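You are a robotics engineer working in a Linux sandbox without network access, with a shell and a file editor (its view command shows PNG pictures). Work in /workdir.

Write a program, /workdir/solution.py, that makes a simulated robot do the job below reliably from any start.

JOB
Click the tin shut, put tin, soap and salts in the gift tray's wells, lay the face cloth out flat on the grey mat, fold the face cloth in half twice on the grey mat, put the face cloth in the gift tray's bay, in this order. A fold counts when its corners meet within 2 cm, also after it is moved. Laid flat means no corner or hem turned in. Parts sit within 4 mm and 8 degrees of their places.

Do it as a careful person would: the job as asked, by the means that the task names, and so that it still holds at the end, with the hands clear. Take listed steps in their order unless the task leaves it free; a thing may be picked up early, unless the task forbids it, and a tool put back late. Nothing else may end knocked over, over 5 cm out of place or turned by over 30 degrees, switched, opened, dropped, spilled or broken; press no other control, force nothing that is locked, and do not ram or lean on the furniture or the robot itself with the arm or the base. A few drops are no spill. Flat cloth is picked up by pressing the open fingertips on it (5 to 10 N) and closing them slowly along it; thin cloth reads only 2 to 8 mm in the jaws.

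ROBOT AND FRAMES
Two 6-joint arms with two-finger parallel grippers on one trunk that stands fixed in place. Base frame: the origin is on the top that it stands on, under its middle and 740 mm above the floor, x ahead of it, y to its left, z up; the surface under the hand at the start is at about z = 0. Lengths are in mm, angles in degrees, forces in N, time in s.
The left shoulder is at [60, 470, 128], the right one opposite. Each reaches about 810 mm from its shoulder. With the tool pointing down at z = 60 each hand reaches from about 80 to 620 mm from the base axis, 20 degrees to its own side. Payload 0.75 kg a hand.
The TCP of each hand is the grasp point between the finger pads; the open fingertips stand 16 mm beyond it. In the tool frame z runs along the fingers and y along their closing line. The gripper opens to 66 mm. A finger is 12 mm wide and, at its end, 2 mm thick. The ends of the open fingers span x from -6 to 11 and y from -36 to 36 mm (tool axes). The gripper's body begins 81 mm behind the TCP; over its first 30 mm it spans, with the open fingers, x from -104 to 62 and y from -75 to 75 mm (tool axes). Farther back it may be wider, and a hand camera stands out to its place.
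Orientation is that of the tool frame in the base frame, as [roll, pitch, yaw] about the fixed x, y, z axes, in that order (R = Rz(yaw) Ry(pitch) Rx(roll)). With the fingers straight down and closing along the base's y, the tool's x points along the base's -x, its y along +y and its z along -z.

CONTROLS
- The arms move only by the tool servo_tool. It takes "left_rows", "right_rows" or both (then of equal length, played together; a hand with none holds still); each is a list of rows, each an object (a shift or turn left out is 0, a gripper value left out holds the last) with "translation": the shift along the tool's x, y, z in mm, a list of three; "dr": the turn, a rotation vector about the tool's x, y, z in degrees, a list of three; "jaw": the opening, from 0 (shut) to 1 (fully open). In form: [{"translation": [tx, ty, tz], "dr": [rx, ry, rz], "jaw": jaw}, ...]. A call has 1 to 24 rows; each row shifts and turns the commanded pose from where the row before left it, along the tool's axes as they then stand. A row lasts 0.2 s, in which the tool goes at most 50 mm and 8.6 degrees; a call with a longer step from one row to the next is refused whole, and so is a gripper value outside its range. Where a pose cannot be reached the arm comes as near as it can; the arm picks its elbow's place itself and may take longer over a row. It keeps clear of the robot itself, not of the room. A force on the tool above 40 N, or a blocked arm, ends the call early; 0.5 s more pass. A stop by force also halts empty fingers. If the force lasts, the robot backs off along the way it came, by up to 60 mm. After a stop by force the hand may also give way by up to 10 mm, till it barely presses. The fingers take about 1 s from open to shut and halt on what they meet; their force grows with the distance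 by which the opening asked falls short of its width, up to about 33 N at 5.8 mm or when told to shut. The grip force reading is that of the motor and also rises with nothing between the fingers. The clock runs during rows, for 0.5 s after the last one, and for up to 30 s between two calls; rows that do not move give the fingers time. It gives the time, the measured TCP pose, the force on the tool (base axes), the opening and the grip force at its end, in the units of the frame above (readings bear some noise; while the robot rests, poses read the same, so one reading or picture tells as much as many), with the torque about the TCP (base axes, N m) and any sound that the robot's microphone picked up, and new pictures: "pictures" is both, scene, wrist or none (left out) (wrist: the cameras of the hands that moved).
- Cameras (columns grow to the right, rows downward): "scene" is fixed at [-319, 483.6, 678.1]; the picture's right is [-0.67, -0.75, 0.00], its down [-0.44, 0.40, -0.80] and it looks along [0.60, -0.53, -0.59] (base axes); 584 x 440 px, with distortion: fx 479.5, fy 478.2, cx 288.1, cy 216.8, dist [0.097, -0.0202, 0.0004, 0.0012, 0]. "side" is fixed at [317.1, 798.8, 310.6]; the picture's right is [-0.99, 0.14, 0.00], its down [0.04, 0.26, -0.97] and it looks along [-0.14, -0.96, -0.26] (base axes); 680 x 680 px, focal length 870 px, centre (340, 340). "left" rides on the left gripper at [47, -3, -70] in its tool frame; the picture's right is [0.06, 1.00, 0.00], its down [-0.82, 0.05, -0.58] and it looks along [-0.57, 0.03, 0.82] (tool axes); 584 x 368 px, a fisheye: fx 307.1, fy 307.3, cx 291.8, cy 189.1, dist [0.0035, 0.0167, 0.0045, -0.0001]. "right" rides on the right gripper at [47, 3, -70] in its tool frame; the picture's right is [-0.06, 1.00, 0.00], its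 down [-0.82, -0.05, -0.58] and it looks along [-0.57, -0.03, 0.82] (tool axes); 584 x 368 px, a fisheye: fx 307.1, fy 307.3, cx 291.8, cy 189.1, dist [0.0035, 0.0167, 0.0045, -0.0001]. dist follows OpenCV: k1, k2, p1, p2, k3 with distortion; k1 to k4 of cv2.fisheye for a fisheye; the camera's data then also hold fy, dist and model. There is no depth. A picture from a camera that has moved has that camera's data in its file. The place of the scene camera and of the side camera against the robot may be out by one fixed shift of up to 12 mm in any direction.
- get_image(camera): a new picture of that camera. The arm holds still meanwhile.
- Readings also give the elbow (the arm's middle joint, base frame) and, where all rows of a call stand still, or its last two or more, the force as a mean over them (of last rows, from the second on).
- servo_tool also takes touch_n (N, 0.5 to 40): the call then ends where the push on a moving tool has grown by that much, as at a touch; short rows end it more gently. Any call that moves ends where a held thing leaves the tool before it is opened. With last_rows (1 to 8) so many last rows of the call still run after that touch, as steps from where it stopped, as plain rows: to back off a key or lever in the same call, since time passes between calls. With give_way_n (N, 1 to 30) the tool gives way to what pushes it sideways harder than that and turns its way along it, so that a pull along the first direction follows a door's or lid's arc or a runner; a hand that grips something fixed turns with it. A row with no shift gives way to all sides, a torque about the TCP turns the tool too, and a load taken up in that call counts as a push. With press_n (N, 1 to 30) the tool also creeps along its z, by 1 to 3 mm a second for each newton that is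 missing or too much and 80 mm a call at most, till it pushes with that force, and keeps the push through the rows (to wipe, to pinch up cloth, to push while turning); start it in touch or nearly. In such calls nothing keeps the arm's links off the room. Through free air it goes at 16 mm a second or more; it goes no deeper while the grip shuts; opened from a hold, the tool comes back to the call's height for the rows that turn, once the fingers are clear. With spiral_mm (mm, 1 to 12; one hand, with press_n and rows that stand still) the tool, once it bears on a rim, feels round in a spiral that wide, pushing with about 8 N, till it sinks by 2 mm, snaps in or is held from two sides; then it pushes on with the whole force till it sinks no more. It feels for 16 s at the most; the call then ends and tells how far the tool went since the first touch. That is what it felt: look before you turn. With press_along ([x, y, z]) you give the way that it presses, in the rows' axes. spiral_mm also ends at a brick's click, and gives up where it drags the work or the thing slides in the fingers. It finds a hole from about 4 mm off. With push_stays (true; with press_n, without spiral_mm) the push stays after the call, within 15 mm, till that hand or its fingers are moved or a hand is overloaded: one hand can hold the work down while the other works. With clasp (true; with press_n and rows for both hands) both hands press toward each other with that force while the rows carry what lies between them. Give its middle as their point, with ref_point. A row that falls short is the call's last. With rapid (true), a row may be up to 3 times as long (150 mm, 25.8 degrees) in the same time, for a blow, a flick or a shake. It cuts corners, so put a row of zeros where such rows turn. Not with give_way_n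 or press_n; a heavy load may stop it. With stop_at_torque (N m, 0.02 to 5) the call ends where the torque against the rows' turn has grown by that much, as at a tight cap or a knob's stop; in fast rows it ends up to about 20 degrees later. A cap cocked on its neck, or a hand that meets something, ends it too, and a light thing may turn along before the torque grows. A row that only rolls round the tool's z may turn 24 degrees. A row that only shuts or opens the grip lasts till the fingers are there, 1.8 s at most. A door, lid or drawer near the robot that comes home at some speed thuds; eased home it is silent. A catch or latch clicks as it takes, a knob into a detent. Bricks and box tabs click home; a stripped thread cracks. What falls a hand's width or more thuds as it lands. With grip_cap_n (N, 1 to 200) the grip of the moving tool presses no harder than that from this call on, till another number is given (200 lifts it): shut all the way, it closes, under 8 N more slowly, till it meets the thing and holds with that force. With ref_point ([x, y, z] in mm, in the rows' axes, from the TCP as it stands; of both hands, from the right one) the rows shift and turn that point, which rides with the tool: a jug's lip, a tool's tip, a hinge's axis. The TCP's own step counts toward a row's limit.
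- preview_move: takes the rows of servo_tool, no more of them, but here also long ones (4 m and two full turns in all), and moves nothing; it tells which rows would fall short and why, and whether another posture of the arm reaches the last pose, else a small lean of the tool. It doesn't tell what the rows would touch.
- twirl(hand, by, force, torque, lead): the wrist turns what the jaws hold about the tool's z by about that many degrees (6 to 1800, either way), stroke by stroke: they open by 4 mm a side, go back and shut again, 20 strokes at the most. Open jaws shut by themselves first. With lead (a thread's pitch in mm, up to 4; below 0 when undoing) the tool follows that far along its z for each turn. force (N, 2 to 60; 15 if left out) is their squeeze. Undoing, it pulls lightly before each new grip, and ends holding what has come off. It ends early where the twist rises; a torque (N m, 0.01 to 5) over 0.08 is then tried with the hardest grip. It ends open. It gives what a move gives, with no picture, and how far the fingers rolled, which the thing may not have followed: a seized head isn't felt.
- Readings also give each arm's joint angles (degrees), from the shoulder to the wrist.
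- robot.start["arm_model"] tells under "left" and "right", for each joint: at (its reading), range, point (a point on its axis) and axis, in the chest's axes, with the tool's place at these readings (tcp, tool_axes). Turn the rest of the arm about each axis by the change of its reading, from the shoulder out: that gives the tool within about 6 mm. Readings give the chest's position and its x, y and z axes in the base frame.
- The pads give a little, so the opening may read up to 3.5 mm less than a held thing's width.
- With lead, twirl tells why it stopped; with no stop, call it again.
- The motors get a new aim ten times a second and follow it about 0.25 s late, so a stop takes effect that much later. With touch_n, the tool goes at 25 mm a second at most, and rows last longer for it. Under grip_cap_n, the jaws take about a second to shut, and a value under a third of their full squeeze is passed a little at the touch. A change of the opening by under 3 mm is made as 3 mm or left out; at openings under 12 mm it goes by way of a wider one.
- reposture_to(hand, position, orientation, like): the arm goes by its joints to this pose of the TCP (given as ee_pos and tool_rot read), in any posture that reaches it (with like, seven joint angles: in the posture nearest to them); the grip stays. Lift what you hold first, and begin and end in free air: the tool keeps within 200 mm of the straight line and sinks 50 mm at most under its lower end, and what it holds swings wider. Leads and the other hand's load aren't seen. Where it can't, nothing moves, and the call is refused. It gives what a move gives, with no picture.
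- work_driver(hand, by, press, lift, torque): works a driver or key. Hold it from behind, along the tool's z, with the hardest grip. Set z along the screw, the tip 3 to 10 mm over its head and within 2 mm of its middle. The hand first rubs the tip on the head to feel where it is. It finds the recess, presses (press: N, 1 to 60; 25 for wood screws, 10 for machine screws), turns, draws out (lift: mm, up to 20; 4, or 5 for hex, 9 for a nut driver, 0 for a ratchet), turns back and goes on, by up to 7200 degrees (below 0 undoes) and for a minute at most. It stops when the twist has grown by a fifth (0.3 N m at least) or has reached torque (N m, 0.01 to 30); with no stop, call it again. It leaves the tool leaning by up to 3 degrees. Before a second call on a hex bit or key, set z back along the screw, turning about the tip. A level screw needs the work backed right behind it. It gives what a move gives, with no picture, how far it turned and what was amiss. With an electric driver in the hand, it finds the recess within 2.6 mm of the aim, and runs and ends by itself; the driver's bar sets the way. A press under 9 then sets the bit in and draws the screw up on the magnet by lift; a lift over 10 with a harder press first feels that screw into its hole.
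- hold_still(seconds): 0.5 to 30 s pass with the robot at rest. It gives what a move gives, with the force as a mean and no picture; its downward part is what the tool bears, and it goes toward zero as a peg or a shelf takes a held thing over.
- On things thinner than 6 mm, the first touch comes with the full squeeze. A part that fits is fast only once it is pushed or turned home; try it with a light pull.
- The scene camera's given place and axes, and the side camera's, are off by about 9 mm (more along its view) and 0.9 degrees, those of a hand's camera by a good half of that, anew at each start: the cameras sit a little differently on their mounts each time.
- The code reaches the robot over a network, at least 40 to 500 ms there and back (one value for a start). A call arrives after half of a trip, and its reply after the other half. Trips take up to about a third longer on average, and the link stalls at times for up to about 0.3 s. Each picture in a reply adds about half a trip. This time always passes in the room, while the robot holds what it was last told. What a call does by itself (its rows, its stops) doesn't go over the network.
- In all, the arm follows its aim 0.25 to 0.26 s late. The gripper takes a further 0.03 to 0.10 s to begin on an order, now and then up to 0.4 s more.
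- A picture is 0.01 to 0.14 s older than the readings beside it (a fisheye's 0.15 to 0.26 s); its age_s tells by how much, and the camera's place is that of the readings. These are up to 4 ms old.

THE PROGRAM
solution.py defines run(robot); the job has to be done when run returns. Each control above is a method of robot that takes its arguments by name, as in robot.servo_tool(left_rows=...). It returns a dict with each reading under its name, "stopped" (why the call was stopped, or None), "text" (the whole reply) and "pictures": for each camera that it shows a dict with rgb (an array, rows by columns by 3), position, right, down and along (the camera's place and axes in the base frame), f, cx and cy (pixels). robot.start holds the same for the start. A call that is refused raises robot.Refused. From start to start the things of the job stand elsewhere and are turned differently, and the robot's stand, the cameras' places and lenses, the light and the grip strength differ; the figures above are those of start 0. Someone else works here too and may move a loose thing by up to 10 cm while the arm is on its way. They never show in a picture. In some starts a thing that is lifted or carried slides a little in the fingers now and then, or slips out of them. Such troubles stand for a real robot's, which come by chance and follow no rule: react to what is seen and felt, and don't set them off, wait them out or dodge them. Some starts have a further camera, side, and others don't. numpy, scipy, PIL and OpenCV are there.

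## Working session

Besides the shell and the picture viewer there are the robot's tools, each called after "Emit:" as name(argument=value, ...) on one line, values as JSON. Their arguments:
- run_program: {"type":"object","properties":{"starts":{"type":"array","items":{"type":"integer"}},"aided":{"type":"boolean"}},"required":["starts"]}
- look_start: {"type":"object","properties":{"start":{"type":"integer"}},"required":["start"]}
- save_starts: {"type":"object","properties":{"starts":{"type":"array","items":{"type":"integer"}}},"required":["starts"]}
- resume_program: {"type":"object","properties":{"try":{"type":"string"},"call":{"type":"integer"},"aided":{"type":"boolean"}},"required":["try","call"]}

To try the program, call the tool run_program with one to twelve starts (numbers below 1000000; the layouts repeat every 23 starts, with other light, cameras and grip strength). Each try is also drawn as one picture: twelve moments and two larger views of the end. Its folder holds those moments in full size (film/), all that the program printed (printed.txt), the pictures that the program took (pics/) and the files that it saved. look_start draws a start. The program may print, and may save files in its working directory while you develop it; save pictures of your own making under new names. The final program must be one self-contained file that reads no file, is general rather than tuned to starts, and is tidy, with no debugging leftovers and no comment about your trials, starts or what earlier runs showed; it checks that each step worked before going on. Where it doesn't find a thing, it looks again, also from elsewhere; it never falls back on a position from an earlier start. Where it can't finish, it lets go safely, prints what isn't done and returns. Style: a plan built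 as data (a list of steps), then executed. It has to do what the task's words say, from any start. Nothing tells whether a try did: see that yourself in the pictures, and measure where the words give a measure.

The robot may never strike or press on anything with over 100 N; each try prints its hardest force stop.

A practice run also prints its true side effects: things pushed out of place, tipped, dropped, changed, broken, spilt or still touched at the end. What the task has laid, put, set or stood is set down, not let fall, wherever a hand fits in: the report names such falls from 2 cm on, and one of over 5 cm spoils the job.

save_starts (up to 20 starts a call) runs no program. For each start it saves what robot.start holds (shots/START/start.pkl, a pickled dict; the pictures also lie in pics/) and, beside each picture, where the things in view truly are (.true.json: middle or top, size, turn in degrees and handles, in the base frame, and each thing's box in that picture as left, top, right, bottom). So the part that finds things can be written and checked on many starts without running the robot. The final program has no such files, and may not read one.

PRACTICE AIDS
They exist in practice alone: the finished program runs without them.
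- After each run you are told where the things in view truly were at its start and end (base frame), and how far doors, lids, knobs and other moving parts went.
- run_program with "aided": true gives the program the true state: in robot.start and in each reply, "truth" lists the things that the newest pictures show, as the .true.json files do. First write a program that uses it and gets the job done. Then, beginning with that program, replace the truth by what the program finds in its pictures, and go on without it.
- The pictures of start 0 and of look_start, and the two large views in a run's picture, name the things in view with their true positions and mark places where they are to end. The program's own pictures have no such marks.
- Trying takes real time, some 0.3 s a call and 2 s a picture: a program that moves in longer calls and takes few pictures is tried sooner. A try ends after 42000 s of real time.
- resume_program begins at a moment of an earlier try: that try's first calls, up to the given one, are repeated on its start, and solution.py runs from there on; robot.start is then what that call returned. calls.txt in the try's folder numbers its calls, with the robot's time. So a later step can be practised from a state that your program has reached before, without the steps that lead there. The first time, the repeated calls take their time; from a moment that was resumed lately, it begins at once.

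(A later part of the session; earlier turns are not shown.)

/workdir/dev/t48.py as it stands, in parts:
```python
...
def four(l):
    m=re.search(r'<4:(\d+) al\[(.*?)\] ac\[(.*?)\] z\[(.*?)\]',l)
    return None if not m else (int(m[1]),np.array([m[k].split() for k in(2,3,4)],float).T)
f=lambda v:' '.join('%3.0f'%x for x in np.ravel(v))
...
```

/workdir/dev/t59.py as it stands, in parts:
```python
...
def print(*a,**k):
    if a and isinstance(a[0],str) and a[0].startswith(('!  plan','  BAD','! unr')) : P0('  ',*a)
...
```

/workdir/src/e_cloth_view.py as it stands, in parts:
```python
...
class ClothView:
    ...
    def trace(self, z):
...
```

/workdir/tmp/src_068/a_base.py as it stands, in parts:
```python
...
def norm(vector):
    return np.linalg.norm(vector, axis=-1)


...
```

```bash
cd /workdir && cat src/a_base.py src/b_rig.py
```

```text
"""Pack the gift tray: shut the tin, fill the wells, then lay out, fold and pack the face cloth.

Both arms are first calibrated on the tray and the mat, as their own cameras see them. The left hand
handles the small parts. The cloth is rubbed flat, folded by turning its hems over, and carried by its
four corners.
"""

import copy
import math
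from collections import namedtuple
from functools import partial
from itertools import islice, product

import cv2
import numpy as np
from scipy import ndimage
from scipy.optimize import least_squares
from scipy.spatial.transform import Rotation


class Trouble(Exception):
    """A step that could not be done."""


# ---------------------------------------------------------------- geometry

def turn(vector):
    """Rotation matrix of a rotation vector in degrees."""
    return cv2.Rodrigues(np.radians(np.asarray(vector, float)))[0]


def turn_of(matrix):
    return np.degrees(Rotation.from_matrix(matrix).as_rotvec())


def frame(position, rotation=None):
    matrix = np.eye(4)
    matrix[:3, 3] = position
    if rotation is not None:
        matrix[:3, :3] = rotation
    return matrix


def flat_frame(x, y, yaw, z=0.0):
    return frame([x, y, z], turn([0, 0, yaw]))


def nudge(step):
    """The frame of a shift and a rotation vector, six numbers."""
    return frame(step[:3], turn(step[3:]))


def inverse(matrix):
    return frame(-matrix[:3, :3].T @ matrix[:3, 3], matrix[:3, :3].T)


def carry(matrix, points):
    return np.asarray(points, float) @ matrix[:3, :3].T + matrix[:3, 3]


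def raised(points, z):
    points = np.asarray(points, float)[..., :2]
    return np.concatenate([points, np.full(points.shape[:-1] + (1,), float(z))], -1)


def norm(vector):
    return np.linalg.norm(vector, axis=-1)


def unit(vector):
    vector = np.asarray(vector, float)
    return vector / (norm(vector)[..., None] + 1e-12)


def bearing(vector):
    return math.degrees(math.atan2(vector[1], vector[0]))


def heading(angle):
    return np.array([math.cos(math.radians(angle)), math.sin(math.radians(angle))])


def across(vector):
    """The vector turned left by a right angle."""
    vector = np.asarray(vector, float)
    return np.stack([-vector[..., 1], vector[..., 0]], -1)


def wrap(angle, period=360.0):
    return (angle + period / 2) % period - period / 2


def distance_to_leg(point, start, end):
    way = end - start
    return norm(start + way * np.clip((point - start) @ way / (way @ way + 1e-9), 0, 1) - point)


def outside_box(points, centre, size):
    """How far points lie outside a box; below 0 inside it."""
    return (np.abs(points[..., :2] - np.asarray(centre)) - np.asarray(size) / 2).max(-1)


# ---------------------------------------------------------------- cameras

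class Camera:
    """A picture with its lens; `place` takes camera axes to the base frame."""

    def __init__(self, picture):
        axes = np.array([picture["right"], picture["down"], picture["along"]], float).T
        self.rgb = np.asarray(picture["rgb"])
        self.place = frame(picture["position"], Rotation.from_matrix(axes).as_matrix())
        self.focal = np.array([picture["f"], picture.get("fy", picture["f"])], float)
        self.centre = np.array([picture["cx"], picture["cy"]], float)
        self.dist = np.array(picture.get("dist", np.zeros(5)), float)
        self.fisheye = picture.get("model") == "fisheye"

    def _stretch(self, angle):
        k, square = self.dist, angle * angle
        return 1 + square * (k[0] + square * (k[1] + square * (k[2] + square * k[3])))

    def project(self, local):
        """Pixels of points given in camera axes."""
        if self.fisheye:
            radius = np.hypot(local[..., 0], local[..., 1]) + 1e-9
            angle = np.arctan2(radius, local[..., 2])
            flat = local[..., :2] * (angle * self._stretch(angle) / radius)[..., None]
        else:
            k, depth = self.dist, np.maximum(local[..., 2], 1e-3)
            x, y = local[..., 0] / depth, local[..., 1] / depth
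            square = np.minimum(x * x + y * y, 2.0)
            gain = 1 + square * (k[0] + square * (k[1] + square * k[4]))
            flat = np.stack([x * gain + 2 * k[2] * x * y + k[3] * (square + 2 * x * x),
                             y * gain + k[2] * (square + 2 * y * y) + 2 * k[3] * x * y], -1)
        return flat * self.focal + self.centre

    def pixels(self, points):
        return self.project(carry(inverse(self.place), points))

    def rays(self, pixels):
        """Unit rays of pixels, in camera axes."""
        pixels = np.asarray(pixels, float)
        flat = (pixels - self.centre) / self.focal
        if self.fisheye:
            radius = norm(flat) + 1e-9
            angle = radius
            for _ in range(8):
                angle = radius / self._stretch(angle)
            return np.concatenate([flat * (np.sin(angle) / radius)[..., None], np.cos(angle)[..., None]], -1)
        rays = raised(flat, 1)
        for _ in range(6):
            rays[..., :2] += (pixels - self.project(rays)) / self.focal
        return unit(rays)

    def on_plane(self, pixels, z):
        """Where the pixels' rays meet the level plane at height z."""
        rays = self.rays(pixels) @ self.place[:3, :3].T
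        return self.place[:3, 3] + rays * ((z - self.place[2, 3]) / np.minimum(rays[..., 2], -1e-3))[..., None]


# ---------------------------------------------------------------- arms

DOWN = np.diag([-1.0, 1.0, -1.0])
TIP = np.array([3.5, 0.0, 15.5])
FULL_GAP = 66.0
JOINTS = [0, 1, 3, 4, 5, 6]
JOINT_LAG = np.array([0.1, 0.52, 0.35, 0.07, 0.1, 0.06])


def stance(point, z, yaw, lean=(0.0, 0.0)):
    """A hand's pose: the point between the fingertips, the way its camera faces, and
    the level vector (degrees) by which the fingers point away from straight down."""
    return np.array([point[0], point[1], z, yaw, lean[0], lean[1]], float)


def tool_frame(pose):
    rotation = turn([pose[5], -pose[4], 0]) @ turn([0, 0, pose[3]]) @ DOWN
    return frame(pose[:3] - rotation @ TIP, rotation)


def stance_of(tool, near):
    """The pose of a tool frame, with the equivalent of its yaw that is nearest to `near`."""
    fingers = tool[:3, 2]
    lean = unit(fingers[:2]) * math.degrees(math.atan2(norm(fingers[:2]), -fingers[2]))
    upright = turn([lean[1], -lean[0], 0]).T @ tool[:3, :3]
    tip = carry(tool, TIP)
    return stance(tip, tip[2], near + wrap(bearing(-upright[:, 0]) - near), lean)


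def swung(pose, lean):
    """The pose with the fingers swung about their tips by a further lean."""
    rotation = turn([lean[1], -lean[0], 0]) @ tool_frame(pose)[:3, :3]
    return stance_of(frame(pose[:3] - rotation @ TIP, rotation), pose[3])


def shifted(pose, shift=(0.0, 0.0), up=0.0):
    return pose + np.array([shift[0], shift[1], up, 0, 0, 0])


class Arm:
    """One arm's kinematics, its readings and the joint offsets found by calibration."""

    def __init__(self, side, start):
        model = start["arm_model"][side]
        chest = frame(start["chest position"], np.array(start["chest axes"], float).T)
        self.side = side
        self.zero = np.array(model["at"], float)[JOINTS]
        self.limits = np.array(model["range"], float)[JOINTS]
        self.points = carry(chest, np.array(model["point"])[JOINTS])
        self.axes = unit(np.array(model["axis"], float)[JOINTS]) @ chest[:3, :3].T
        self.home = chest @ frame(model["tcp"], Rotation.from_matrix(np.array(model["tool_axes"]).T).as_matrix())
        self.base = self.points[0, :2]
        self.span = norm(self.points[2] - self.points[1]) + norm(self.points[4] - self.points[2])
        self.hand_length = norm(self.home[:3, 3] - self.points[4])
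        self.offsets = np.zeros(6)
        self.update(start)
        self.given_mount = inverse(self.read) @ Camera(start["pictures"][side]).place
        self.mount = self.given_mount
        self.goal = self.pose()
        self.aimed, self.drift = self.joints, np.zeros(6)

    def update(self, reply):
        side = self.side
        rotation = Rotation.from_euler("xyz", reply[side + "_tool_rot"], degrees=True).as_matrix()
        self.read = frame(reply[side + "_ee_pos"], rotation)
        self.joints = np.array(reply[side + "_joint angles"], float)[JOINTS]
        self.force = np.array(reply[side + "_ft_force"], float)
        self.gap = float(reply[side + "_finger_gap"])
        self.grip = float(reply[side + "_grasp_force"])

    def chain(self, joints):
        """The tool's frame and each joint's axis and point at these joint angles."""
        moved, axes, points = np.eye(4), [], []
        for axis, point, angle in zip(self.axes, self.points, joints - self.zero):
            axes.append(moved[:3, :3] @ axis)
            points.append(carry(moved, point))
            rotation = turn(axis * angle)
            moved = moved @ frame(point - rotation @ point, rotation)
        return moved @ self.home, np.array(axes), np.array(points)

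    def tool(self, joints):
        return self.chain(joints)[0]

    def solve(self, target, joints):
        """Joint angles for a tool frame, starting from `joints`, and the miss in mm."""
        for _ in range(40):
            now, axes, points = self.chain(joints)
            miss = np.r_[target[:3, 3] - now[:3, 3], 200 * np.radians(turn_of(target[:3, :3] @ now[:3, :3].T))]
            if norm(miss) < 0.02:
                break
            slope = np.r_[np.cross(axes, now[:3, 3] - points).T, 200 * axes.T]
            step = np.degrees(np.linalg.solve(slope.T @ slope + 25 * np.eye(6), slope.T @ miss))
            joints = np.clip(joints + step * min(1.0, 20 / np.abs(step).max()), *self.limits.T)
        return joints, norm(miss)

    def correction(self, joints, offsets=None):
        """Takes a frame on the hand from where it is read to where it truly is."""
        offsets = self.offsets if offsets is None else offsets
        return self.tool(joints + offsets) @ inverse(self.tool(joints))

    def true_tool(self):
        return self.correction(self.joints) @ self.read

    def outward(self, point):
        """Bearing of a point from the arm's base."""
        return bearing(np.asarray(point[:2]) - self.base)

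    def facing(self, point, yaw, period=360.0):
        """The equivalent of `yaw` that turns the wrist least at that point."""
        ahead = self.outward(point)
        return ahead + wrap(yaw - ahead, period)

    def pose(self):
        tool = self.true_tool()
        return stance_of(tool, self.outward(carry(tool, TIP)))

    def posture(self, pose):
        """Joint angles for a pose, elbow up and wrist unflipped, and the miss in mm."""
        joints = self.zero.copy()
        swing = self.outward(pose) - self.outward(self.home[:3, 3])
        joints[0] += swing * self.axes[0, 2]
        joints[5] += (pose[3] - swing - bearing(-self.home[:3, 0])) * self.axes[5, 2]
        return self.solve(tool_frame(pose), np.clip(joints, *self.limits.T))

    def reaches(self, pose):
        """Whether the pose is within reach, with room at the joints' ends."""
        wrist = carry(tool_frame(pose), [0, 0, -self.hand_length])
        if norm(wrist - self.points[1]) > self.span - 12 or abs(pose[3] - self.outward(pose)) > 175:
            return False
        joints, miss = self.posture(pose)
        room = np.minimum(joints - self.limits[:, 0], self.limits[:, 1] - joints)
        return bool(miss < 0.5 and room.min() > 6 and joints[4] > 12)


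# ---------------------------------------------------------------- motion

class Rig:
    """Both arms, moved along paths of true poses."""

    def __init__(self, robot):
        self.robot = robot
        self.left, self.right = Arm("left", robot.start), Arm("right", robot.start)
        self.reply = robot.start
        self.snaps = 0

    def call(self, name, **arguments):
        self.reply = getattr(self.robot, name)(**arguments)
        for arm in (self.left, self.right):
            arm.update(self.reply)
        self.snaps += any("snap" in line or "click" in line
                          for line in self.reply["text"].splitlines() if line.startswith("heard"))
        return self.reply

    def move(self, paths, speed=160.0, rest=1, jaw=None, **options):
        """Play `paths` (arm: list of poses, of equal length) together; True if not stopped."""
        tracks = {arm: [] for arm in paths}
        last = {arm: arm.goal for arm in paths}
        for poses in zip(*paths.values()):
            steps = [pose - last[arm] for arm, pose in zip(paths, poses)]
            count = max(1, *(math.ceil(max(norm(step[:3]) / (0.2 * speed), norm(step[3:]) / 7.0) - 1e-6)
                             for step in steps))
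            for arm, step in zip(paths, steps):
                tracks[arm] += [last[arm] + step * (k + 1) / count for k in range(count)]
                last[arm] = tracks[arm][-1]
        return self.play({arm: track + track[-1:] * rest for arm, track in tracks.items()}, jaw, **options)

    def go(self, arm, *poses, **options):
        return self.move({arm: poses}, **options)

    def lower(self, arm, pose, heights, **options):
        """Come down on a pose by steps; each step mends what the joints' friction left of the last."""
        return all(self.go(arm, shifted(pose, up=height), speed=60, **options) for height in heights)

    def stay(self, arms, count=1, jaw=None, **options):
        """Rows that stand still: to work the jaws, to press, or for a picture."""
        return self.play({arm: [None] * count for arm in arms}, jaw, **options)

    def play(self, tracks, jaw=None, pictures=None, **options):
        length = len(next(iter(tracks.values())))
        for first in range(0, length, 24):
            arguments = dict(options)
            if pictures and first + 24 >= length:
                arguments["pictures"] = pictures
            for arm, track in tracks.items():
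                gaps = jaw.get(arm) if isinstance(jaw, dict) else jaw
                gaps = list(gaps) if np.ndim(gaps) else [gaps]
                gaps = (gaps + gaps[-1:] * length)[first:first + 24]
                arguments[arm.side + "_rows"] = self.rows(arm, track[first:first + 24], gaps)
            reply = self.call("servo_tool", **arguments)
            stopped = reply["stopped"] or ("out of reach" in reply["text"]
                                           and any(norm((arm.pose() - arm.goal)[:3]) > 15 for arm in tracks))
            if stopped or "press_n" in options:
                for arm in tracks:
                    arm.goal = arm.pose()
            if stopped:
                return False
        return True

    @staticmethod
    def rows(arm, track, gaps):
        """Rows that take the arm through true poses (None stands still), leading each joint by its lag."""
        joints, _ = arm.solve(arm.read, arm.joints)
        joints = joints - 0.4 * np.clip(joints - arm.aimed, -0.2, 0.2)
        rows, command = [], arm.tool(joints + arm.drift * JOINT_LAG)
        for pose, gap in zip(track, gaps):
            shift = spin = np.zeros(3)
            if pose is not None:
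                wanted = arm.solve(tool_frame(pose), joints + arm.offsets)[0] - arm.offsets
                arm.drift = np.clip(arm.drift + (wanted - joints) / 0.12, -1, 1)
                joints, arm.aimed, arm.goal = wanted, wanted, pose
                step = inverse(command) @ arm.tool(joints + arm.drift * JOINT_LAG)
                shift, spin = (part * min(1.0, most / (norm(part) + 1e-9))
                               for part, most in ((step[:3, 3], 49.5), (turn_of(step[:3, :3]), 8.5)))
                command = command @ nudge(np.r_[shift, spin])
            rows.append({"translation": shift.tolist(), "dr": spin.tolist()})
            if gap is not None:
                rows[-1]["jaw"] = float(np.clip(gap / FULL_GAP, 0, 1))
        return rows
```

```bash
cd /workdir && cat src/e_cloth_view.py && cat dev/e28.py dev/e30.py dev/tell.py dev/w.py && cat dev/t48.py
```

```text
# ---------------------------------------------------------------- the cloth in pictures

CLOTH_SIDE, CLOTH_HEIGHT, LAYER = 280.0, 3.0, 6.0


def fit_line(points):
    """A point on the best line, its direction (first point to last) and the points' scatter."""
    middle = points.mean(0)
    _, spread, axes = np.linalg.svd(points - middle, full_matrices=False)
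    return middle, axes[0] * np.sign(axes[0] @ (points[-1] - points[0])), spread[1] / math.sqrt(len(points))


def meeting(point_a, way_a, point_b, way_b):
    return point_a + way_a * ((point_b - point_a) @ across(way_b)) / (way_a @ across(way_b) + 1e-9)


class Corner:
    """A corner of the cloth's outline; `flaw` is small for a true corner that lies flat."""

    def __init__(self, point, inward, angle, flaw):
        self.point, self.inward, self.angle, self.flaw = point, inward, angle, flaw

    def inside(self, depth):
        return self.point + depth * heading(self.inward)


def outside_polygon(points, polygon):
    """How far each point lies outside a polygon; below 0 inside it."""
    polygon = np.asarray(polygon, np.float32)
    return np.array([-cv2.pointPolygonTest(polygon, (float(x), float(y)), True) for x, y in points])


class Sheet:
    """The four-sided figure that fits an outline where it is `shown`. Its corners: far right, far left, near left,
    near right."""

    def __init__(self, outline, shown=slice(None)):
        corners = cv2.boxPoints(cv2.minAreaRect(outline.astype(np.float32))).astype(float)
        corners = np.array(sorted(corners, key=lambda corner: (bearing(corner - corners.mean(0)) + 90) % 360))
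        for reach in (16, 6, 4):
            lines = [self.edge(outline[shown], a, b, reach) for a, b in zip(corners, np.roll(corners, -1, 0))]
            corners = np.array([meeting(*lines[k - 1], *lines[k]) for k in range(4)])
        self.corners, self.middle = corners, corners.mean(0)
        self.sides = norm(np.roll(corners, -1, 0) - corners)
        self.ahead = unit(corners[0] + corners[1] - corners[2] - corners[3])
        self.size = np.array([self.sides[1::2].mean(), self.sides[::2].mean()])
        self.misfit = max(np.abs(outside_polygon(outline[shown], corners)).max(initial=0),
                          outside_polygon(corners, outline).max() - 2)

    @staticmethod
    def edge(outline, start, end, reach):
        way = unit(end - start)
        share = (outline - start) @ way / norm(end - start)
        near = (np.abs((outline - start) @ across(way)) < reach) & (np.abs(share - 0.5) < 0.44)
        return fit_line(outline[near][np.argsort(share[near])])[:2] if near.sum() > 12 else (start, way)

    def corner(self, index):
        return Corner(self.corners[index], bearing(self.middle - self.corners[index]), 90.0, 0.0)


class ClothView:
    """The cloth's outline on the table, anticlockwise in steps of 2 mm, from one picture."""

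    STEP = 2.0

    def __init__(self, camera, z=CLOTH_HEIGHT, surely=False):
        self.camera, self.clear = camera, clear_mask(camera.rgb, 3, surely)
        self.outline, self.open = np.zeros((0, 2)), np.zeros(0, bool)
        red, green, blue = np.moveaxis(cv2.GaussianBlur(camera.rgb, (0, 0), 0.8).astype(int), -1, 0)
        pink, glare = cloth_mask(camera.rgb), (red > 240) & (blue > 185) & (green - blue < 24)
        labels, _ = ndimage.label(pink | glare)
        patches = []
        for label in np.flatnonzero(np.bincount(labels[pink], minlength=1) > 300):
            pixels = np.argwhere(pink & (labels == label))[:, ::-1]
            middle = camera.on_plane(pixels.mean(0), z)
            if -120 < middle[0] < 620 and abs(middle[1]) < 750:
                patches.append((labels == label) & hull_mask(pixels, pink.shape))
        self.mask = ndimage.binary_fill_holes(max(patches, key=np.sum)) if patches else None
        if patches:
            self.trace(z)

    def trace(self, z):
        fine = cv2.resize(cv2.GaussianBlur(self.mask.astype(np.float32), (0, 0), 0.6), None, fx=3, fy=3)
        contours, _ = cv2.findContours((fine > 0.5).astype(np.uint8), cv2.RETR_EXTERNAL, cv2.CHAIN_APPROX_NONE)
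        pixels = ndimage.gaussian_filter1d((max(contours, key=len)[:, 0] - 1) / 3, 2, axis=0, mode="wrap")
        points = self.camera.on_plane(pixels, z)[:, :2]
        free = sample(self.clear.astype(np.uint8), pixels, 0) > 0
        if cv2.contourArea(points.astype(np.float32), True) < 0:
            points, free = points[::-1], free[::-1]
        along = np.r_[0, np.cumsum(np.minimum(norm(np.diff(points, axis=0)), 10))]
        marks = np.arange(0, along[-1], self.STEP)
        self.outline = np.stack([np.interp(marks, along, values) for values in points.T], -1)
        self.open = np.interp(marks, along, free) > 0.99

    @property
    def whole(self):
        return len(self.open) > 0 and self.open.mean() > 0.99

    @property
    def sheet(self):
        return Sheet(self.outline, ndimage.minimum_filter1d(self.open, 11, mode="wrap"))

    @property
    def area(self):
        return cv2.contourArea(self.outline.astype(np.float32)) if len(self.outline) else 0.0

    @property
    def middle(self):
        moments = cv2.moments(self.outline.astype(np.float32))
        return np.array([moments["m10"], moments["m01"]]) / moments["m00"]

    def front(self, way, depth):
        """The point `depth` inside the outline, straight that way from its middle."""
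        ray = self.middle + np.outer(np.arange(0, 260, 2.0), way)
        return ray[max(np.flatnonzero(outside_polygon(ray, self.outline) < -depth), default=0)]

    def corner_near(self, corner, legs, reach=45.0):
        """The corner expected near that point, whose two edges run about along `legs`; None if it does not show."""
        if not len(self.outline):
            return None
        normals = across(unit(np.roll(self.outline, -2, 0) - np.roll(self.outline, 2, 0)))
        ways = unit(legs)
        edges = [self.outline[self.open & (normals @ other > 0.85)] for other in ways[::-1]]
        shifts = np.arange(-reach, reach + 1, 3.0)
        best = (0.0, None)
        for angle in range(-16, 17, 2):
            axes = ways @ turn([0, 0, angle])[:2, :2].T
            votes = []
            for edge, order, length in zip(edges, (1, -1), norm(legs)):
                along, off = ((edge - corner) @ np.linalg.inv(axes[::order])).T
                within = (along > shifts[:, None] + 12) & (along < shifts[:, None] + length)
                votes.append(within @ np.exp(-((off[:, None] - shifts) / 3) ** 2))
            score = votes[0] * votes[1].T
            if score.max() > best[0]:
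                best = (score.max(), corner + shifts[list(np.unravel_index(score.argmax(), score.shape))] @ axes, axes)
        if best[0] < 40:
            return None
        _, corner, axes = best
        lines = []
        for edge, way, length in zip(edges, axes, norm(legs)):
            along = (edge - corner) @ way
            near = (np.abs((edge - corner) @ across(way)) < 4) & (along > 0) & (along < length)
            points = edge[near][np.argsort(along[near])]
            lines.append(fit_line(points)[:2] if np.ptp(along[near]) > 35 else (points.mean(0), way))
        return meeting(*lines[0], *lines[1])

    def full_square(self):
        """The corners of the square that the cloth would cover if it lay open."""
        best = (-1.0, None)
        for angle in range(90):
            axes = np.array([heading(angle), heading(angle + 90)])
            local = self.outline @ axes.T
            ends = np.array([np.percentile(local, 2, 0) + CLOTH_SIDE / 2, np.percentile(local, 98, 0) - CLOTH_SIDE / 2])
            for x, y in np.ndindex(2, 2):
                centre = np.array([ends[x, 0], ends[y, 1]])
                score = np.exp(-(outside_box(local, centre, (CLOTH_SIDE, CLOTH_SIDE)) / 4) ** 2).sum()
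                if score > best[0]:
                    best = (score, box_corners(centre, (CLOTH_SIDE, CLOTH_SIDE)) @ axes)
        return best[1]

    def corners(self, leg=34):
        """The outline's sharp corners, the best first."""
        count, far, near = len(self.outline), round(leg / self.STEP), 3
        if count < 4 * far:
            return []
        before, after = (unit(np.roll(self.outline, shift, 0) - self.outline) for shift in (7, -7))
        bend = np.where((across(after) * before).sum(1) > 0, (before * after).sum(1), -1)
        found = []
        for index in np.flatnonzero((bend > -0.62) & (bend == ndimage.maximum_filter1d(bend, 13, mode="wrap"))):
            legs = [(index + way * np.arange(near, far + 1)) % count for way in (-1, 1)]
            if not self.open[(index + np.arange(-10, 11)) % count].all():
                continue
            legs = [leg[np.logical_and.accumulate(self.open[leg])] for leg in legs]
            (point_a, way_a, scatter_a), (point_b, way_b, scatter_b) = (fit_line(self.outline[leg]) for leg in legs)
            point = meeting(point_a, way_a, point_b, way_b)
            angle = math.degrees(math.acos(np.clip(way_a @ way_b, -1, 1)))
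            flaw = abs(angle - 90) / 10 + scatter_a + scatter_b + norm(self.outline - point).min() / 2
            found.append(Corner(point, bearing(way_a + way_b), angle, flaw))
        return sorted(found, key=lambda corner: corner.flaw)

_plan=plan
def plan(W):
    steps=_plan(W); F=steps[6].action.__self__; n=variant(); print('! V',n,*VARY(n)); out=[]
    for k,name in ((6,'lay_flat'),(7,'fold_once'),(8,'fold_twice'),(9,'pack')):
        def wrapped(k=k,f=getattr(F,name)):
            snap(F,str(k)); print('! step',f.__name__[:3],'%.0f'%W.rig.reply['time_s']) if k==6 else 0; f()
        setattr(F,name,wrapped); steps[k]=steps[k]._replace(action=wrapped)
    return steps
VARY=lambda n:()
ECHO=0

def VARY(n):
    Folder.BITE,Folder.PRESS=((19,13),(23,13))[n%2]
    return Folder.BITE,Folder.PRESS

def corners_now(rig,cam='side'):
    r=rig.robot
    o=r.get_image(camera=cam if cam in r.start['pictures'] else 'scene'); t=truth(o,'face cloth')
    if t is None: t=truth(r.get_image(camera='scene'),'face cloth')
    return t
def tell(F,way=None):
    t=corners_now(F.world.rig)
    if t is None: return 'unseen'
    C=np.array(t['own_corners']); print('   cloth',C.astype(int).tolist(),t['lies_open'],t['top_z'])
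    D=norm(C[:,None,:2]-C[None,:,:2]); o=t['lies_open']
    if D.max()<120:
        a=np.array([0,1.]) if way is None else way; Q=(C[:,:2]-C[:,:2].mean(0))@np.array([a,-across(a)]).T
        return '<4:%.0f al%s ac%s z%s top%.0f>'%(D.max(),Q[:,0].round().astype(int),Q[:,1].round().astype(int),C[:,2].astype(int),t['top_z'])
    if max(D[1,2],D[0,3])<60: return '<2: %s %s>'%((C[2]-C[1]).astype(int),(C[3]-C[0]).astype(int))
    return '<%.2f %s>'%(o,norm(C-np.roll(C,-1,0)).round().astype(int))

def trueC(F):
    t=corners_now(F.world.rig); return np.array(t['own_corners'],float) if t else np.zeros((4,3))
def uv(F,way,o=None):
    C=trueC(F); Q=(C[:,:2]-(C[:,:2].mean(0) if o is None else o))@np.array([way,-across(way)]).T
    print('   true',C.astype(int).tolist(),'way',np.round(way,4).tolist(),'o',None if o is None else np.round(o,1).tolist())
    return ' '.join('%d,%d,%d'%(round(a),round(b),round(z)) for (a,b),z in zip(Q,C[:,2]))
def variant():
    import fcntl
    with open('/workdir/tmp/count.txt','a+') as f:
        fcntl.flock(f,fcntl.LOCK_EX); f.seek(0); n=len(f.read()); f.write('x')
    return n
import sys,re,glob,numpy as np
np.set_printoptions(suppress=True,linewidth=200,precision=1)
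def q(l): return np.array([[int(x) for x in m] for m in re.findall(r'(-?\d+),(-?\d+),(-?\d+)',l)[:4]],float)
def four(l):
    m=re.search(r'<4:(\d+) al\[(.*?)\] ac\[(.*?)\] z\[(.*?)\]',l)
    return None if not m else (int(m[1]),np.array([m[k].split() for k in(2,3,4)],float).T)
f=lambda v:' '.join('%3.0f'%x for x in np.ravel(v))
def desc(Q): return '%s |%s |%s'%(f((Q[0]-Q[1])[:2]),f((Q[2]-Q[3])[:2]),f((Q[:2].mean(0)-Q[2:].mean(0))[:2]))
import os; TAGS=os.environ.get('T','bay').split(',')
print('start variant         | fold1 R(s,x) L(s,x) | max c0-c1 | c2-c3 | mov-lie  z0 || bay max ...'); R=[]
for run in sys.argv[1:]:
  for d in sorted(glob.glob('/workdir/runs/%03d_*'%int(run)),key=lambda d:int(d.split('start')[1])):
    T=[l[1:].strip() for l in open(d+'/trace.txt') if l.startswith('!')]; g=lambda t:[l for l in T if l.startswith(t)]
    row='%3s %-16s'%(d.split('start')[1],' '.join(g('V')[0].split()[2:]) if g('V') else '')
    D=[l for l in g('done') if not four(l)]
    if D: Q=q(D[-1]); a,b=Q[1]-Q[0],Q[2]-Q[3]; row+='|'+f([a[1],a[0],b[1],b[0]])
    else: row+='|'+' '*15
    for tag in (g('wiped') or g('done'),*(g(t) for t in TAGS)):
        if tag and four(tag[-1]): m,Q=four(tag[-1]); row+=' ||%3d: %s z%2d'%(m,desc(Q),Q[0,2])
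    print(row,*g('trouble'),*g('could'))
```

```bash
cd /workdir && grep '^!' runs/069_start258/trace.txt | cut -c1-220 | head -60; echo; T=free python3 dev/t48.py 69; cat dev/t75.py | head -60
```

```text
! V 4
!  sits the tin 0.97 [ 0.2 -0.7  1.2] 0.0
!  sits the soap 0.95 [1.2 1.3 2.5] 0.4
!  sits the salts 0.93 [2.2 0.6 3.3] -0.0
! step lay 205
!  sheet 0.61 [299. 292. 212. 165.] 69.1 True <0.61 [ 98 265 273 208]>
!  sheet 1.00 [283. 279. 282. 279.] 6.5 True <1.00 [271 273 275 271]>
!  place [-41. -25.] 13 52
!  draw [ 395. -131.] [ 56. -29.]
!  sheet 0.99 [280. 281. 277. 279.] 4.7 True <1.00 [275 276 276 268]>
!  place [-90.  -0.] 13 106
!  sheet 1.02 [284. 280. 282. 283.] 3.6 True <1.00 [277 276 275 277]>
!  place [-14.  -5.] 1 0
!  plan 39 [(4, 45, 4), (4, 45, 8)] -5,-280,3 -282,-279,4 -277,-3,3 -2,-3,7
!  corner [-5.  -4.8]
!  corner [-1.3  6.5]
!  took [4.6, 4.0] [array([-3., -5.,  6.]), array([-1.,  2.,  3.])] -33,-285,3 -271,-274,6 -269,-10,8 -23,-7,7
!  taut [array([390.2,  30. ,   7.4]), array([ 390.7, -190.3,    9.2])] -9,-283,3 -246,-272,12 -248,-5,11 -2,-4,7
!  corner [-8.  -4.1]
!  corner [2.4 0.2]
!  apex ['36.9', '41.9'] -17,-278,3 -161,-269,104 -172,3,98 -11,0,7
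!  down [array([1., 0., 1.]), array([0., 0., 0.])] -17,-278,3 -66,-264,31 -65,4,36 -11,0,7
!  open -17,-278,3 -19,-250,54 -27,5,39 -10,0,8
!  done -17,-278,3 5,-262,13 -21,11,15 -10,0,7 <0.52 [ 29 274  17 278]>
!  strip [284. 139. 297. 147.] 14.1
!  plan 50 [(0, 35, 16)] -295,1,3 -279,-21,13 -7,9,15 -17,-2,7
!  corner [-2.4  0.3]
!  took [7.8] [array([2., 2., 5.])] -287,10,26 -282,-13,37 -31,-3,15 -43,-14,7
!  taut [array([ 179.6, -253.1,   17.2])] -259,6,39 -251,-16,49 -14,-27,15 -23,-34,7
!  corner [-33.8 -15.1]
!  apex ['50.8'] -141,51,129 -128,32,140 0,7,15 -9,0,7
! could not fold the face cloth in half again: the face cloth slipped from the fingers
!  strip [156. 143. 153. 146.] 11.9
! step lay 499
!  sheet 0.28 [150. 143. 154. 148.] 10.4 True <4:22 al[-12   6   6   0] ac[10 -1  0 -8] z[22 15 10  6] top53>
!  swing [317.  60.] [190.  30.]
!  sheet 0.28 [156. 143. 151. 146.] 11.3 True <4:21 al[-8  6  6 -4] ac[13 -3 -2 -7] z[20 16  9  5] top53>
!  draw [328. -51.] [ 201. -101.]
!  draw [402. -83.] [-264.  132.]
!  sheet 0.28 [151. 146. 151. 147.] 10.6 True <4:21 al[-7  5  5 -3] ac[12 -4  0 -8] z[21 18 11  6] top53>
!  draw [250.  73.] [0. 0.]
!  draw [164. -40.] [-52. -67.]
!  sheet 0.29 [154. 145. 154. 149.] 9.0 True <4:21 al[-8  5  6 -3] ac[12 -4  0 -8] z[21 17 10  6] top53>
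!  draw [222. -86.] [ 306. -169.]
!  draw [ 394. -176.] [-280.  155.]
!  sheet 0.28 [156. 143. 151. 147.] 11.0 True <4:21 al[-8  5  6 -3] ac[13 -4 -2 -7] z[21 17 10  6] top53>
!  draw [253. -92.] [ 273. -147.]
!  draw [ 394. -161.] [-282.  152.]
!  sheet 0.28 [155. 144. 152. 148.] 9.5 True <4:21 al[-8  4  6 -4] ac[13 -4 -2 -6] z[21 17 10  6] top53>
!  draw [256. -70.] [ 271. -129.]
!  draw [ 395. -131.] [-284.  136.]
!  sheet 0.28 [155. 143. 152. 146.] 9.0 True <4:21 al[-7  4  6 -4] ac[13 -4 -3 -6] z[21 17 10  6] top54>
!  draw [147. -82.] [-107. -181.]
!  draw [ 111. -141.] [112. 189.]
!  sheet 0.29 [156. 146. 154. 147.] 8.4 True <4:21 al[-8  4  7 -3] ac[12 -4 -2 -6] z[21 17 10  6] top53>
!  draw [147. -73.] [-105. -188.]
!  draw [ 115. -131.] [100. 179.]
! could not lay the face cloth out flat: the face cloth would not lie flat
! step lay 1034
!  sheet 0.28 [145. 145. 162. 145.] 6.4 True <4:20 al[-14   6   5   2] ac[ 0  1  3 -4] z[21 16  9  5] top52>

start variant         | fold1 R(s,x) L(s,x) | max c0-c1 | c2-c3 | mov-lie  z0 || bay max ...
253                 |  7   2   3  -9 || 15: -15   0 |  4   8 |  2   0 z21 || 13: -11  -3 |  3   3 |  5  -5 z29
254                 | 14  17   7 -10 || 19: -12  12 |  6   6 |-10   0 z22 || 21: -10  10 |  4  -7 | -6 -12 z29
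255                 |  8   6   6  -4 || 15: -14   4 |  6   4 |  0   0 z24 || 12:  -9   8 |  7   5 |  3  -4 z32
256                 | 11   8   7 -12 || 21: -10   3 |  7  12 |-10  -6 z24 || 18:  -3   2 | 13   3 | -3 -14 z29
257                 |  6   0   4 -11 || 16: -15  -2 |  4  10 |  4   2 z22 || 18: -15  -4 |  7  -2 |  7  -2 z28
258                 | 16  22  11 -11 could not fold the face cloth in half again: the face cloth slipped from the fingers could not lay the face cloth out flat: the face cloth would not lie flat could not lay the face cloth out flat: the face cloth would not lie flat could not lay the face cloth out flat: the face cloth would not lie flat could not lay the face cloth out flat: the face cloth would not lie flat
259                 | 15  18   8 -13 || 16: -10  10 | 10  10 | -6  -2 z23 || 18:  -8  12 | 14  -2 | -4 -10 z39
260                 | 10   6   6 -14 || 19: -10   1 |  7  13 | -6  -5 z22 || 17:  -3   6 | 15   9 |  1 -10 z28
262                 |  9   6   4  -9 || 18: -13   2 |  5   8 | -5  -8 z23 || 22: -10  -2 |  3   2 | -4 -18 z25
263                 | 11  12   8 -11 || 20: -11   9 |  9   9 | -9  -7 z24 || 16:  -8  11 |  8   2 | -2 -10 z31
264                 |  8   6   5 -10 || 16: -16   1 |  4   8 | -6   2 z24 || 14: -14   1 |  0  -8 | -2  -6 z37
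265                 |  6   6   4  -8 || 15: -14   5 |  4   6 | -6  -4 z24 || 16: -10   7 | 10   3 |  0  -9 z38
import sys,re,glob,numpy as np
exec(open('/workdir/dev/t48.py').read().split('import os')[0])
np.set_printoptions(precision=2)
num=lambda s:[float(x) for x in re.findall(r'-?\d+\.?\d*',s)]
def rows(runs):
  out=[]
  for run in runs:
   for d in sorted(glob.glob('/workdir/runs/%03d_*'%int(run)),key=lambda d:int(d.split('start')[1])):
    T=[l[1:].strip() for l in open(d+'/trace.txt') if l.startswith('!')]
    try: e=next(i for i,l in enumerate(T) if l.startswith('wiped'))
    except StopIteration: continue
    b=max(i for i in range(e) if T[i].startswith('plan')); S={l.split()[0]:l for l in T[b:e+1]}
    st=[l for l in T[:b] if l.startswith('strip')][-1]; sides=num(st)[:4]
    Q={k:q(S[k].split(']')[-1] if k in('plan','took','taut','apex','down') else S[k]) for k in ('plan','took','taut','apex','down','open','done','wiped')}
    P=Q['plan']; W=Q['wiped']; cs=[num(l) for l in T[b:e] if l.startswith('corner')]
    if len(cs[1])<2: continue
    pl=num(S['plan'].split(']')[0]); tk=num(S['took'].split(')]')[0]); dn=num(S['down'].split(')]')[0]); ta=num(S['taut'].split(')]')[0])
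    X=dict(dw=sides[3]-sides[1],w=(sides[3]+sides[1])/2,wr=sides[3],far=sides[0],near=sides[2],draw=pl[0],lean=pl[2],etilt=pl[3],gap=tk[0],tkx=tk[1],tky=tk[2],tkz=tk[3],
           c1x=cs[0][0],c1y=cs[0][1],c2x=cs[1][0],c2y=cs[1][1],flap=num(S['apex'].split(']')[0])[0],dnx=dn[0],dny=dn[1],dnz=dn[2],tx=ta[0],ty=ta[1])
    Y=dict(t=W[:2,1].mean()-W[2:,1].mean(),p=W[:2,0].mean()-W[2:,0].mean(),a_al=(W[0]-W[1])[0],a_ac=(W[0]-W[1])[1],b_al=(W[2]-W[3])[0],b_ac=(W[2]-W[3])[1],
           loss=(W[0]-W[1])[0]+(P[0]-P[1])[0],dac=(W[0]-W[1])[1]-(P[0]-P[1])[1],c1al=W[1,0]-W[2:,0].mean(),c0al=W[0,0]-W[2:,0].mean())
    out.append((int(run),int(d.split('start')[1]),X,Y))
  return out
def select(X,y,G,names,most=4):
    def cv(c):
        A=np.c_[G,X[:,c]]; H=A@np.linalg.pinv(A); r=(y-H@y)/(1-np.diag(H)); return np.sqrt((r**2).mean())
    c=[]; s='%.1f'%cv(c)
    for _ in range(most):
        k=min((k for k in range(X.shape[1]) if k not in c),key=lambda k:cv(c+[k]))
        if cv(c+[k])>cv(c)*0.97: break
        c.append(k); s+=' +%s %.1f'%(names[k],cv(c))
    co=np.linalg.lstsq(np.c_[G,X[:,c]-X[:,c].mean(0)],y,rcond=None)[0]
    return s,co
if __name__=='__main__':
    R=rows(sys.argv[1:]); names=list(R[0][2]); X=np.array([[r[2][n] for n in names] for r in R]); run=np.array([min(r[0],67) if r[0]<69 else r[0] for r in R])
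    G=(run[:,None]==np.unique(run)).astype(float); print(len(R),dict(zip(names,X.mean(0).round(1).tolist())))
    for k in R[0][3]: print(k,*select(X,np.array([r[3][k] for r in R]),G,names))
```

```bash
cd /workdir && cat dev/t85.py; cat dev/t84.py; cat dev/t68.py
```

```text
exec(open('/workdir/dev/t75.py').read().split("if __name__")[0])
def rows1(runs):
  out=[]
  for run in runs:
   for d in sorted(glob.glob('/workdir/runs/%03d_*'%int(run)),key=lambda d:int(d.split('start')[1])):
    T=[l[1:].strip() for l in open(d+'/trace.txt') if l.startswith('!')]
    try: e=next(i for i,l in enumerate(T) if l.startswith('done'))
    except StopIteration: continue
    b=max(i for i in range(e) if T[i].startswith('plan')); S={l.split()[0]:l for l in T[b:e+1]}
    sh=num([l for l in T[:b] if l.startswith('sheet')][-1])[1:5]; pc=num([l for l in T[:b] if l.startswith('place')][-1])
    Q={k:q(S[k].split(']')[-1] if k!='done' else S[k]) for k in ('plan','took','taut','apex','down','done')}
    cs=[num(l) for l in T[b:e] if l.startswith('corner')]
    if len(cs)<4 or min(map(len,cs))<2: print('skip',d); continue
    pl=num(S['plan'].split(']')[0]); tk=num(S['took'].split(')]')[0]); dn=num(S['down'].split(')]')[0]); ta=num(S['taut'].split(')]')[0]); ap=num(S['apex'].split(']')[0])
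    X=dict(far=sh[0],left=sh[1],near=sh[2],right=sh[3],px=pc[0],py=pc[1],askew=pc[2],draw=pl[0],tl=pl[1],el=pl[3],tr=pl[4],er=pl[6],gl=tk[0],gr=tk[1],
      klx=tk[2],kly=tk[3],krx=tk[5],kry=tk[6],ky=(tk[3]+tk[6])/2,kdy=tk[6]-tk[3],kdx=tk[5]-tk[2],kx=(tk[5]+tk[2])/2,
      g_x=(cs[0][0]+cs[1][0])/2,g_dx=cs[1][0]-cs[0][0],g_y=(cs[0][1]+cs[1][1])/2,g_dy=cs[1][1]-cs[0][1],
      a_x=(cs[2][0]+cs[3][0])/2,a_dx=cs[3][0]-cs[2][0],a_y=(cs[2][1]+cs[3][1])/2,a_dy=cs[3][1]-cs[2][1],fl=(ap[0]+ap[1])/2,dfl=ap[1]-ap[0],
      ty=(ta[1]+ta[4])/2,tx=(ta[0]+ta[3])/2,tdx=ta[3]-ta[0],dny=(dn[1]+dn[4])/2,dnx=(dn[0]+dn[3])/2,dndx=dn[3]-dn[0])
    D=Q['done']; a,c=D[1]-D[0],D[2]-D[3]; P=Q['plan']
    Y=dict(s=(a[1]+c[1])/2,sR=a[1],ds=a[1]-c[1],over=(a[0]+c[0])/2,odiff=a[0]-c[0],a=a[0],b=-c[0])
    X['TRUEshear']=((P[1]-P[0])[1]+(P[2]-P[3])[1])/2-((P[0]-P[3])[0]+(P[1]-P[2])[0])/2*-1 if 0 else ((P[1]-P[0])[1]+(P[2]-P[3])[1])/2
    out.append((int(run),int(d.split('start')[1]),X,Y))
  return out
if __name__=='__main__':
    R=rows1(sys.argv[1:]); names=list(R[0][2]); X=np.array([[r[2][n] for n in names] for r in R]); run=np.array([r[0]>=69 for r in R])
    G=(run[:,None]==np.unique(run)).astype(float); print(len(R),dict(zip(names,zip(X.mean(0).round(1).tolist(),X.std(0).round(1).tolist()))))
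    for k in R[0][3]: print(k,*select(X[:,:-1],np.array([r[3][k] for r in R]),G,names,5))
    for r in sorted(R,key=lambda r:r[1]%23): print('L%2d %d'%(r[1]%23,r[1]),f([r[3][k] for k in('sR','s','over','odiff')]),'|',' '.join('%s%5.0f'%(n,r[2][n]) for n in('ty','tl','tr','a_dx','a_y','a_dy','g_y','ky','kdy','dfl','TRUEshear')))
exec(open('/workdir/dev/t75.py').read().split("if __name__")[0])
R=[r for r in rows([64,65,66,67,68,69]) if abs(r[3]['p'])<20 and r[3]['t']<20]
cmd={64:lambda f:f-3,65:lambda f:f-3,66:lambda f:.4*f+26.5,67:lambda f:.4*f+26.5,68:lambda f:.4*f+26.5,69:lambda f:.15*f+38}
for r in R: r[2]['hc']=-cmd[r[0]](r[2]['flap'])+r[2]['dny']; r[2]['t']=r[3]['t']; r[2]['swing']=r[2]['c2x']
names=list(R[0][2]); X=np.array([[r[2][n] for n in names] for r in R]); y=np.array([r[3]['p'] for r in R]); run=np.array([r[0] for r in R])
print(len(R),[(int(k),int((run==k).sum()),y[run==k].mean().round(1),y[run==k].std().round(1)) for k in np.unique(run)])
def fit(c,y=y):
    A=np.c_[np.ones(len(y)),X[:,[names.index(n) for n in c]]-X[:,[names.index(n) for n in c]].mean(0)]; co=np.linalg.lstsq(A,y,rcond=None)[0]; r=y-A@co; H=A@np.linalg.pinv(A)
    se=np.sqrt(np.diag(np.linalg.inv(A.T@A))*r@r/(len(y)-A.shape[1])) if 0 else np.sqrt(np.diag(np.linalg.inv(A.T@A))*(r@r)/(len(y)-A.shape[1]))
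    print('cv %.2f'%np.sqrt(((r/(1-np.diag(H)))**2).mean()),' '.join('%s %.2f(%.2f)'%z for z in zip(['1']+c,co,se)))
for c in (['hc'],['hc','flap'],['hc','flap','c2y'],['hc','flap','c2y','c2x'],['hc','flap','c2y','far'],['hc','flap','c2y','far','near'],['hc','flap','c2y','far','lean'],['hc','flap','c2y','far','t'],['hc','flap','c2y','far','tky'],['hc','c1y','c2y','far','near','tky'],['hc','c1y','c2y','c2x','far','near','tky','draw']): fit(c)
print(select(X,y,np.ones((len(y),1)),names,5))
import sys,re,glob,numpy as np
exec(open('/workdir/dev/t48.py').read().split('import os')[0])
R=[]
print('start gap | strip c0-c1 c2-c3 | t: apex down open done wiped | p: down open done wiped | a01 al: down open done wiped | a01 ac: took down done wiped| z0 z1 down| top')
for run in sys.argv[1:]:
  for d in sorted(glob.glob('/workdir/runs/%03d_*'%int(run)),key=lambda d:int(d.split('start')[1])):
    T=[l[1:].strip() for l in open(d+'/trace.txt') if l.startswith('!')]
    try: e=next(i for i,l in enumerate(T) if l.startswith('wiped'))
    except StopIteration: continue
    b=max(i for i in range(e) if T[i].startswith('plan')); S={l.split()[0]:l for l in T[b:e+1]}
    Q={k:q(S[k].split(']')[-1] if k in('plan','took','taut','apex','down') else S[k]) for k in ('plan','took','taut','apex','down','open','done','wiped')}
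    m=lambda k,c:Q[k][:2,c].mean()-Q[k][2:,c].mean(); a=lambda k,c:Q[k][0,c]-Q[k][1,c]
    gap=float(re.search(r'\[(.*?)\]',S['took'])[1]); top=re.search(r'top(\d+)',S['wiped'])
    row=[gap,a('plan',0),a('plan',1),*(Q['plan'][2]-Q['plan'][3])[:2]]+[m(k,1) for k in('apex','down','open','done','wiped')]+[m(k,0) for k in('down','open','done','wiped')]+[a(k,0) for k in('down','open','done','wiped')]+[a(k,1) for k in('took','down','done','wiped')]+list(Q['down'][:2,2])+[int(top[1]) if top else 0]
    R.append([int(run)]+row); print(d.split('start')[1],'%4.1f'%gap,'|',f(row[1:5]),'|',f(row[5:10]),'|',f(row[10:14]),'|',f(row[14:18]),'|',f(row[18:22]),'|',f(row[22:24]),'|',f(row[24]))
R=np.array(R); np.save('/workdir/tmp/t68.npy',R); print('mean',f(R.mean(0)[1:])); print('sd  ',R.std(0)[1:])
```

```bash
cd /workdir && cat > dev/t86.py <<'E'
import sys,re,glob,numpy as np
exec(open('/workdir/dev/t48.py').read().split('import os')[0])
M=[];B=[]
for run in sys.argv[1:]:
  for d in sorted(glob.glob('/workdir/runs/%03d_*'%int(run))):
    T=[l[1:].strip() for l in open(d+'/trace.txt') if l.startswith('!')]; g=lambda t:[l for l in T if l.startswith(t)]
    if g('wiped') and g('free') and four(g('wiped')[-1]) and four(g('free')[-1]): M.append(four(g('wiped')[-1])[1][:,:2]); B.append(four(g('free')[-1])[1][:,:2])
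M=np.array(M);B=np.array(B); mx=lambda Q:np.linalg.norm(Q[:,:,None]-Q[:,None],axis=-1).max((1,2))
print(len(M))
rng=np.random.default_rng(0)
print('dp\\dt',*['%12d'%t for t in range(-2,10,2)])
for dp in range(-2,9,2):
    row=[]
    for dt in range(-2,10,2):
        ok=[];mm=[];bb=[]
        for k in range(60):
            s=np.zeros((len(M),4,2)); s[:,:2]=np.array([dp,dt])+rng.normal(0,2,(len(M),1,2))
            m,b=mx(M+s),mx(B+s+rng.normal(0,1,B.shape)); ok.append(((m<=20)&(b<=20)).mean()); mm.append((m<=20).mean()); bb.append((b<=20).mean())
        row.append('%3.0f(%3.0f,%3.0f)'%(100*np.mean(ok),100*np.mean(mm),100*np.mean(bb)))
    print('%5d'%dp,*row)
E
python3 dev/t86.py 69; python3 dev/t86.py 68; T=free python3 dev/t48.py 68
```

```text
11
dp\dt           -2            0            2            4            6            8
   -2  46( 58, 61)  52( 63, 72)  60( 68, 84)  67( 73, 90)  65( 69, 93)  64( 66, 93)
    0  52( 74, 61)  64( 80, 75)  70( 83, 84)  80( 87, 92)  80( 83, 94)  76( 77, 95)
    2  55( 86, 59)  66( 92, 70)  79( 94, 84)  84( 93, 89)  86( 88, 93)  81( 82, 92)
    4  51( 91, 53)  66( 94, 67)  78( 93, 80)  85( 92, 87)  85( 87, 89)  80( 82, 89)
    6  39( 89, 39)  58( 93, 59)  68( 90, 70)  73( 86, 75)  79( 84, 82)  76( 80, 84)
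    8  29( 83, 30)  42( 85, 43)  52( 84, 54)  61( 82, 65)  71( 80, 74)  66( 76, 72)
12
dp\dt           -2            0            2            4            6            8
   -2  42( 72, 48)  49( 73, 56)  49( 65, 59)  44( 53, 57)  38( 44, 52)  31( 32, 48)
    0  38( 77, 41)  46( 77, 49)  49( 69, 54)  46( 58, 53)  38( 44, 48)  32( 35, 42)
    2  34( 76, 36)  37( 74, 39)  39( 67, 41)  41( 55, 44)  36( 46, 39)  30( 34, 38)
    4  29( 73, 31)  32( 70, 34)  30( 61, 31)  30( 53, 32)  29( 43, 32)  24( 34, 28)
    6  25( 67, 27)  22( 63, 23)  23( 54, 25)  22( 49, 23)  21( 39, 23)  18( 34, 22)
    8  20( 57, 22)  17( 53, 19)  15( 47, 16)  17( 40, 18)  13( 36, 14)   8( 25, 10)
start variant         | fold1 R(s,x) L(s,x) | max c0-c1 | c2-c3 | mov-lie  z0 || bay max ...
218 23 13           | 10   0   3 -16 || 17: -10  -1 |  6  16 | -4  -4 z22 || 18: -10   1 | 14   1 |  2 -13 z29
230 19 13           |  9   8   3 -12 || 13:  -9   6 |  5  11 | -5  -2 z22 || 17: -11   3 | 12  13 | -4  -3 z32
231 23 13           | 14  15  10  -8 || 16: -10   8 | 11   4 | -4   6 z25 || 14: -10   7 | 13   1 | -2   3 z33
232 19 13           | 10   7   7  -9 || 17: -16   6 |  8   8 | -2  10 z25 || 27: -10  16 | 11   7 |  2  16 z29
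233 23 13           | 11   6   8 -14 || 15: -12   4 |  8  13 | -2  -0 z24 || 20: -10   3 | 13  -3 |  2 -11 z28
234 23 13           | 11   4   8 -21 || 20: -10   0 |  6  19 |  4  -2 z19 || 19:  -9  -3 | 11  13 |  7 -11 z23
235 19 13           |  9  12   8  -6 || 18: -13   3 |  8   6 | -6   6 z23 || 14: -10   6 | 12   4 |  0   8 z35
236 19 13           | 18  14   9 -17 || 21:  -5  20 |  8  11 | -8   2 z23 || 21:  -7  20 | 11  12 | -7   0 z37
238 19 13           |  7   4   3  -8 || 20: -14  -4 |  2   7 | 10   2 z20 || 19: -14  -2 |  4   1 | 10   2 z27 could not fold the face cloth in half: the first fold's corners do not meet
243 23 13           | 12   9   8 -16 || 18: -18   0 |  9  11 | -2   6 z21 || 21: -13  -4 | 13   0 |  7  -6 z25
244 23 13           | 16  10  10 -16 || 21: -20   7 | 11  12 | -4  10 z25 || 25: -11  19 | 20   5 |  6  11 z27 could not lay the face cloth out flat: the face cloth would not lie flat
248 19 13           | 13  14   9 -12 || 16:  -8  14 | 10  10 |  0   4 z23 || 19:  -5  19 | 15   9 |  3   3 z29
```

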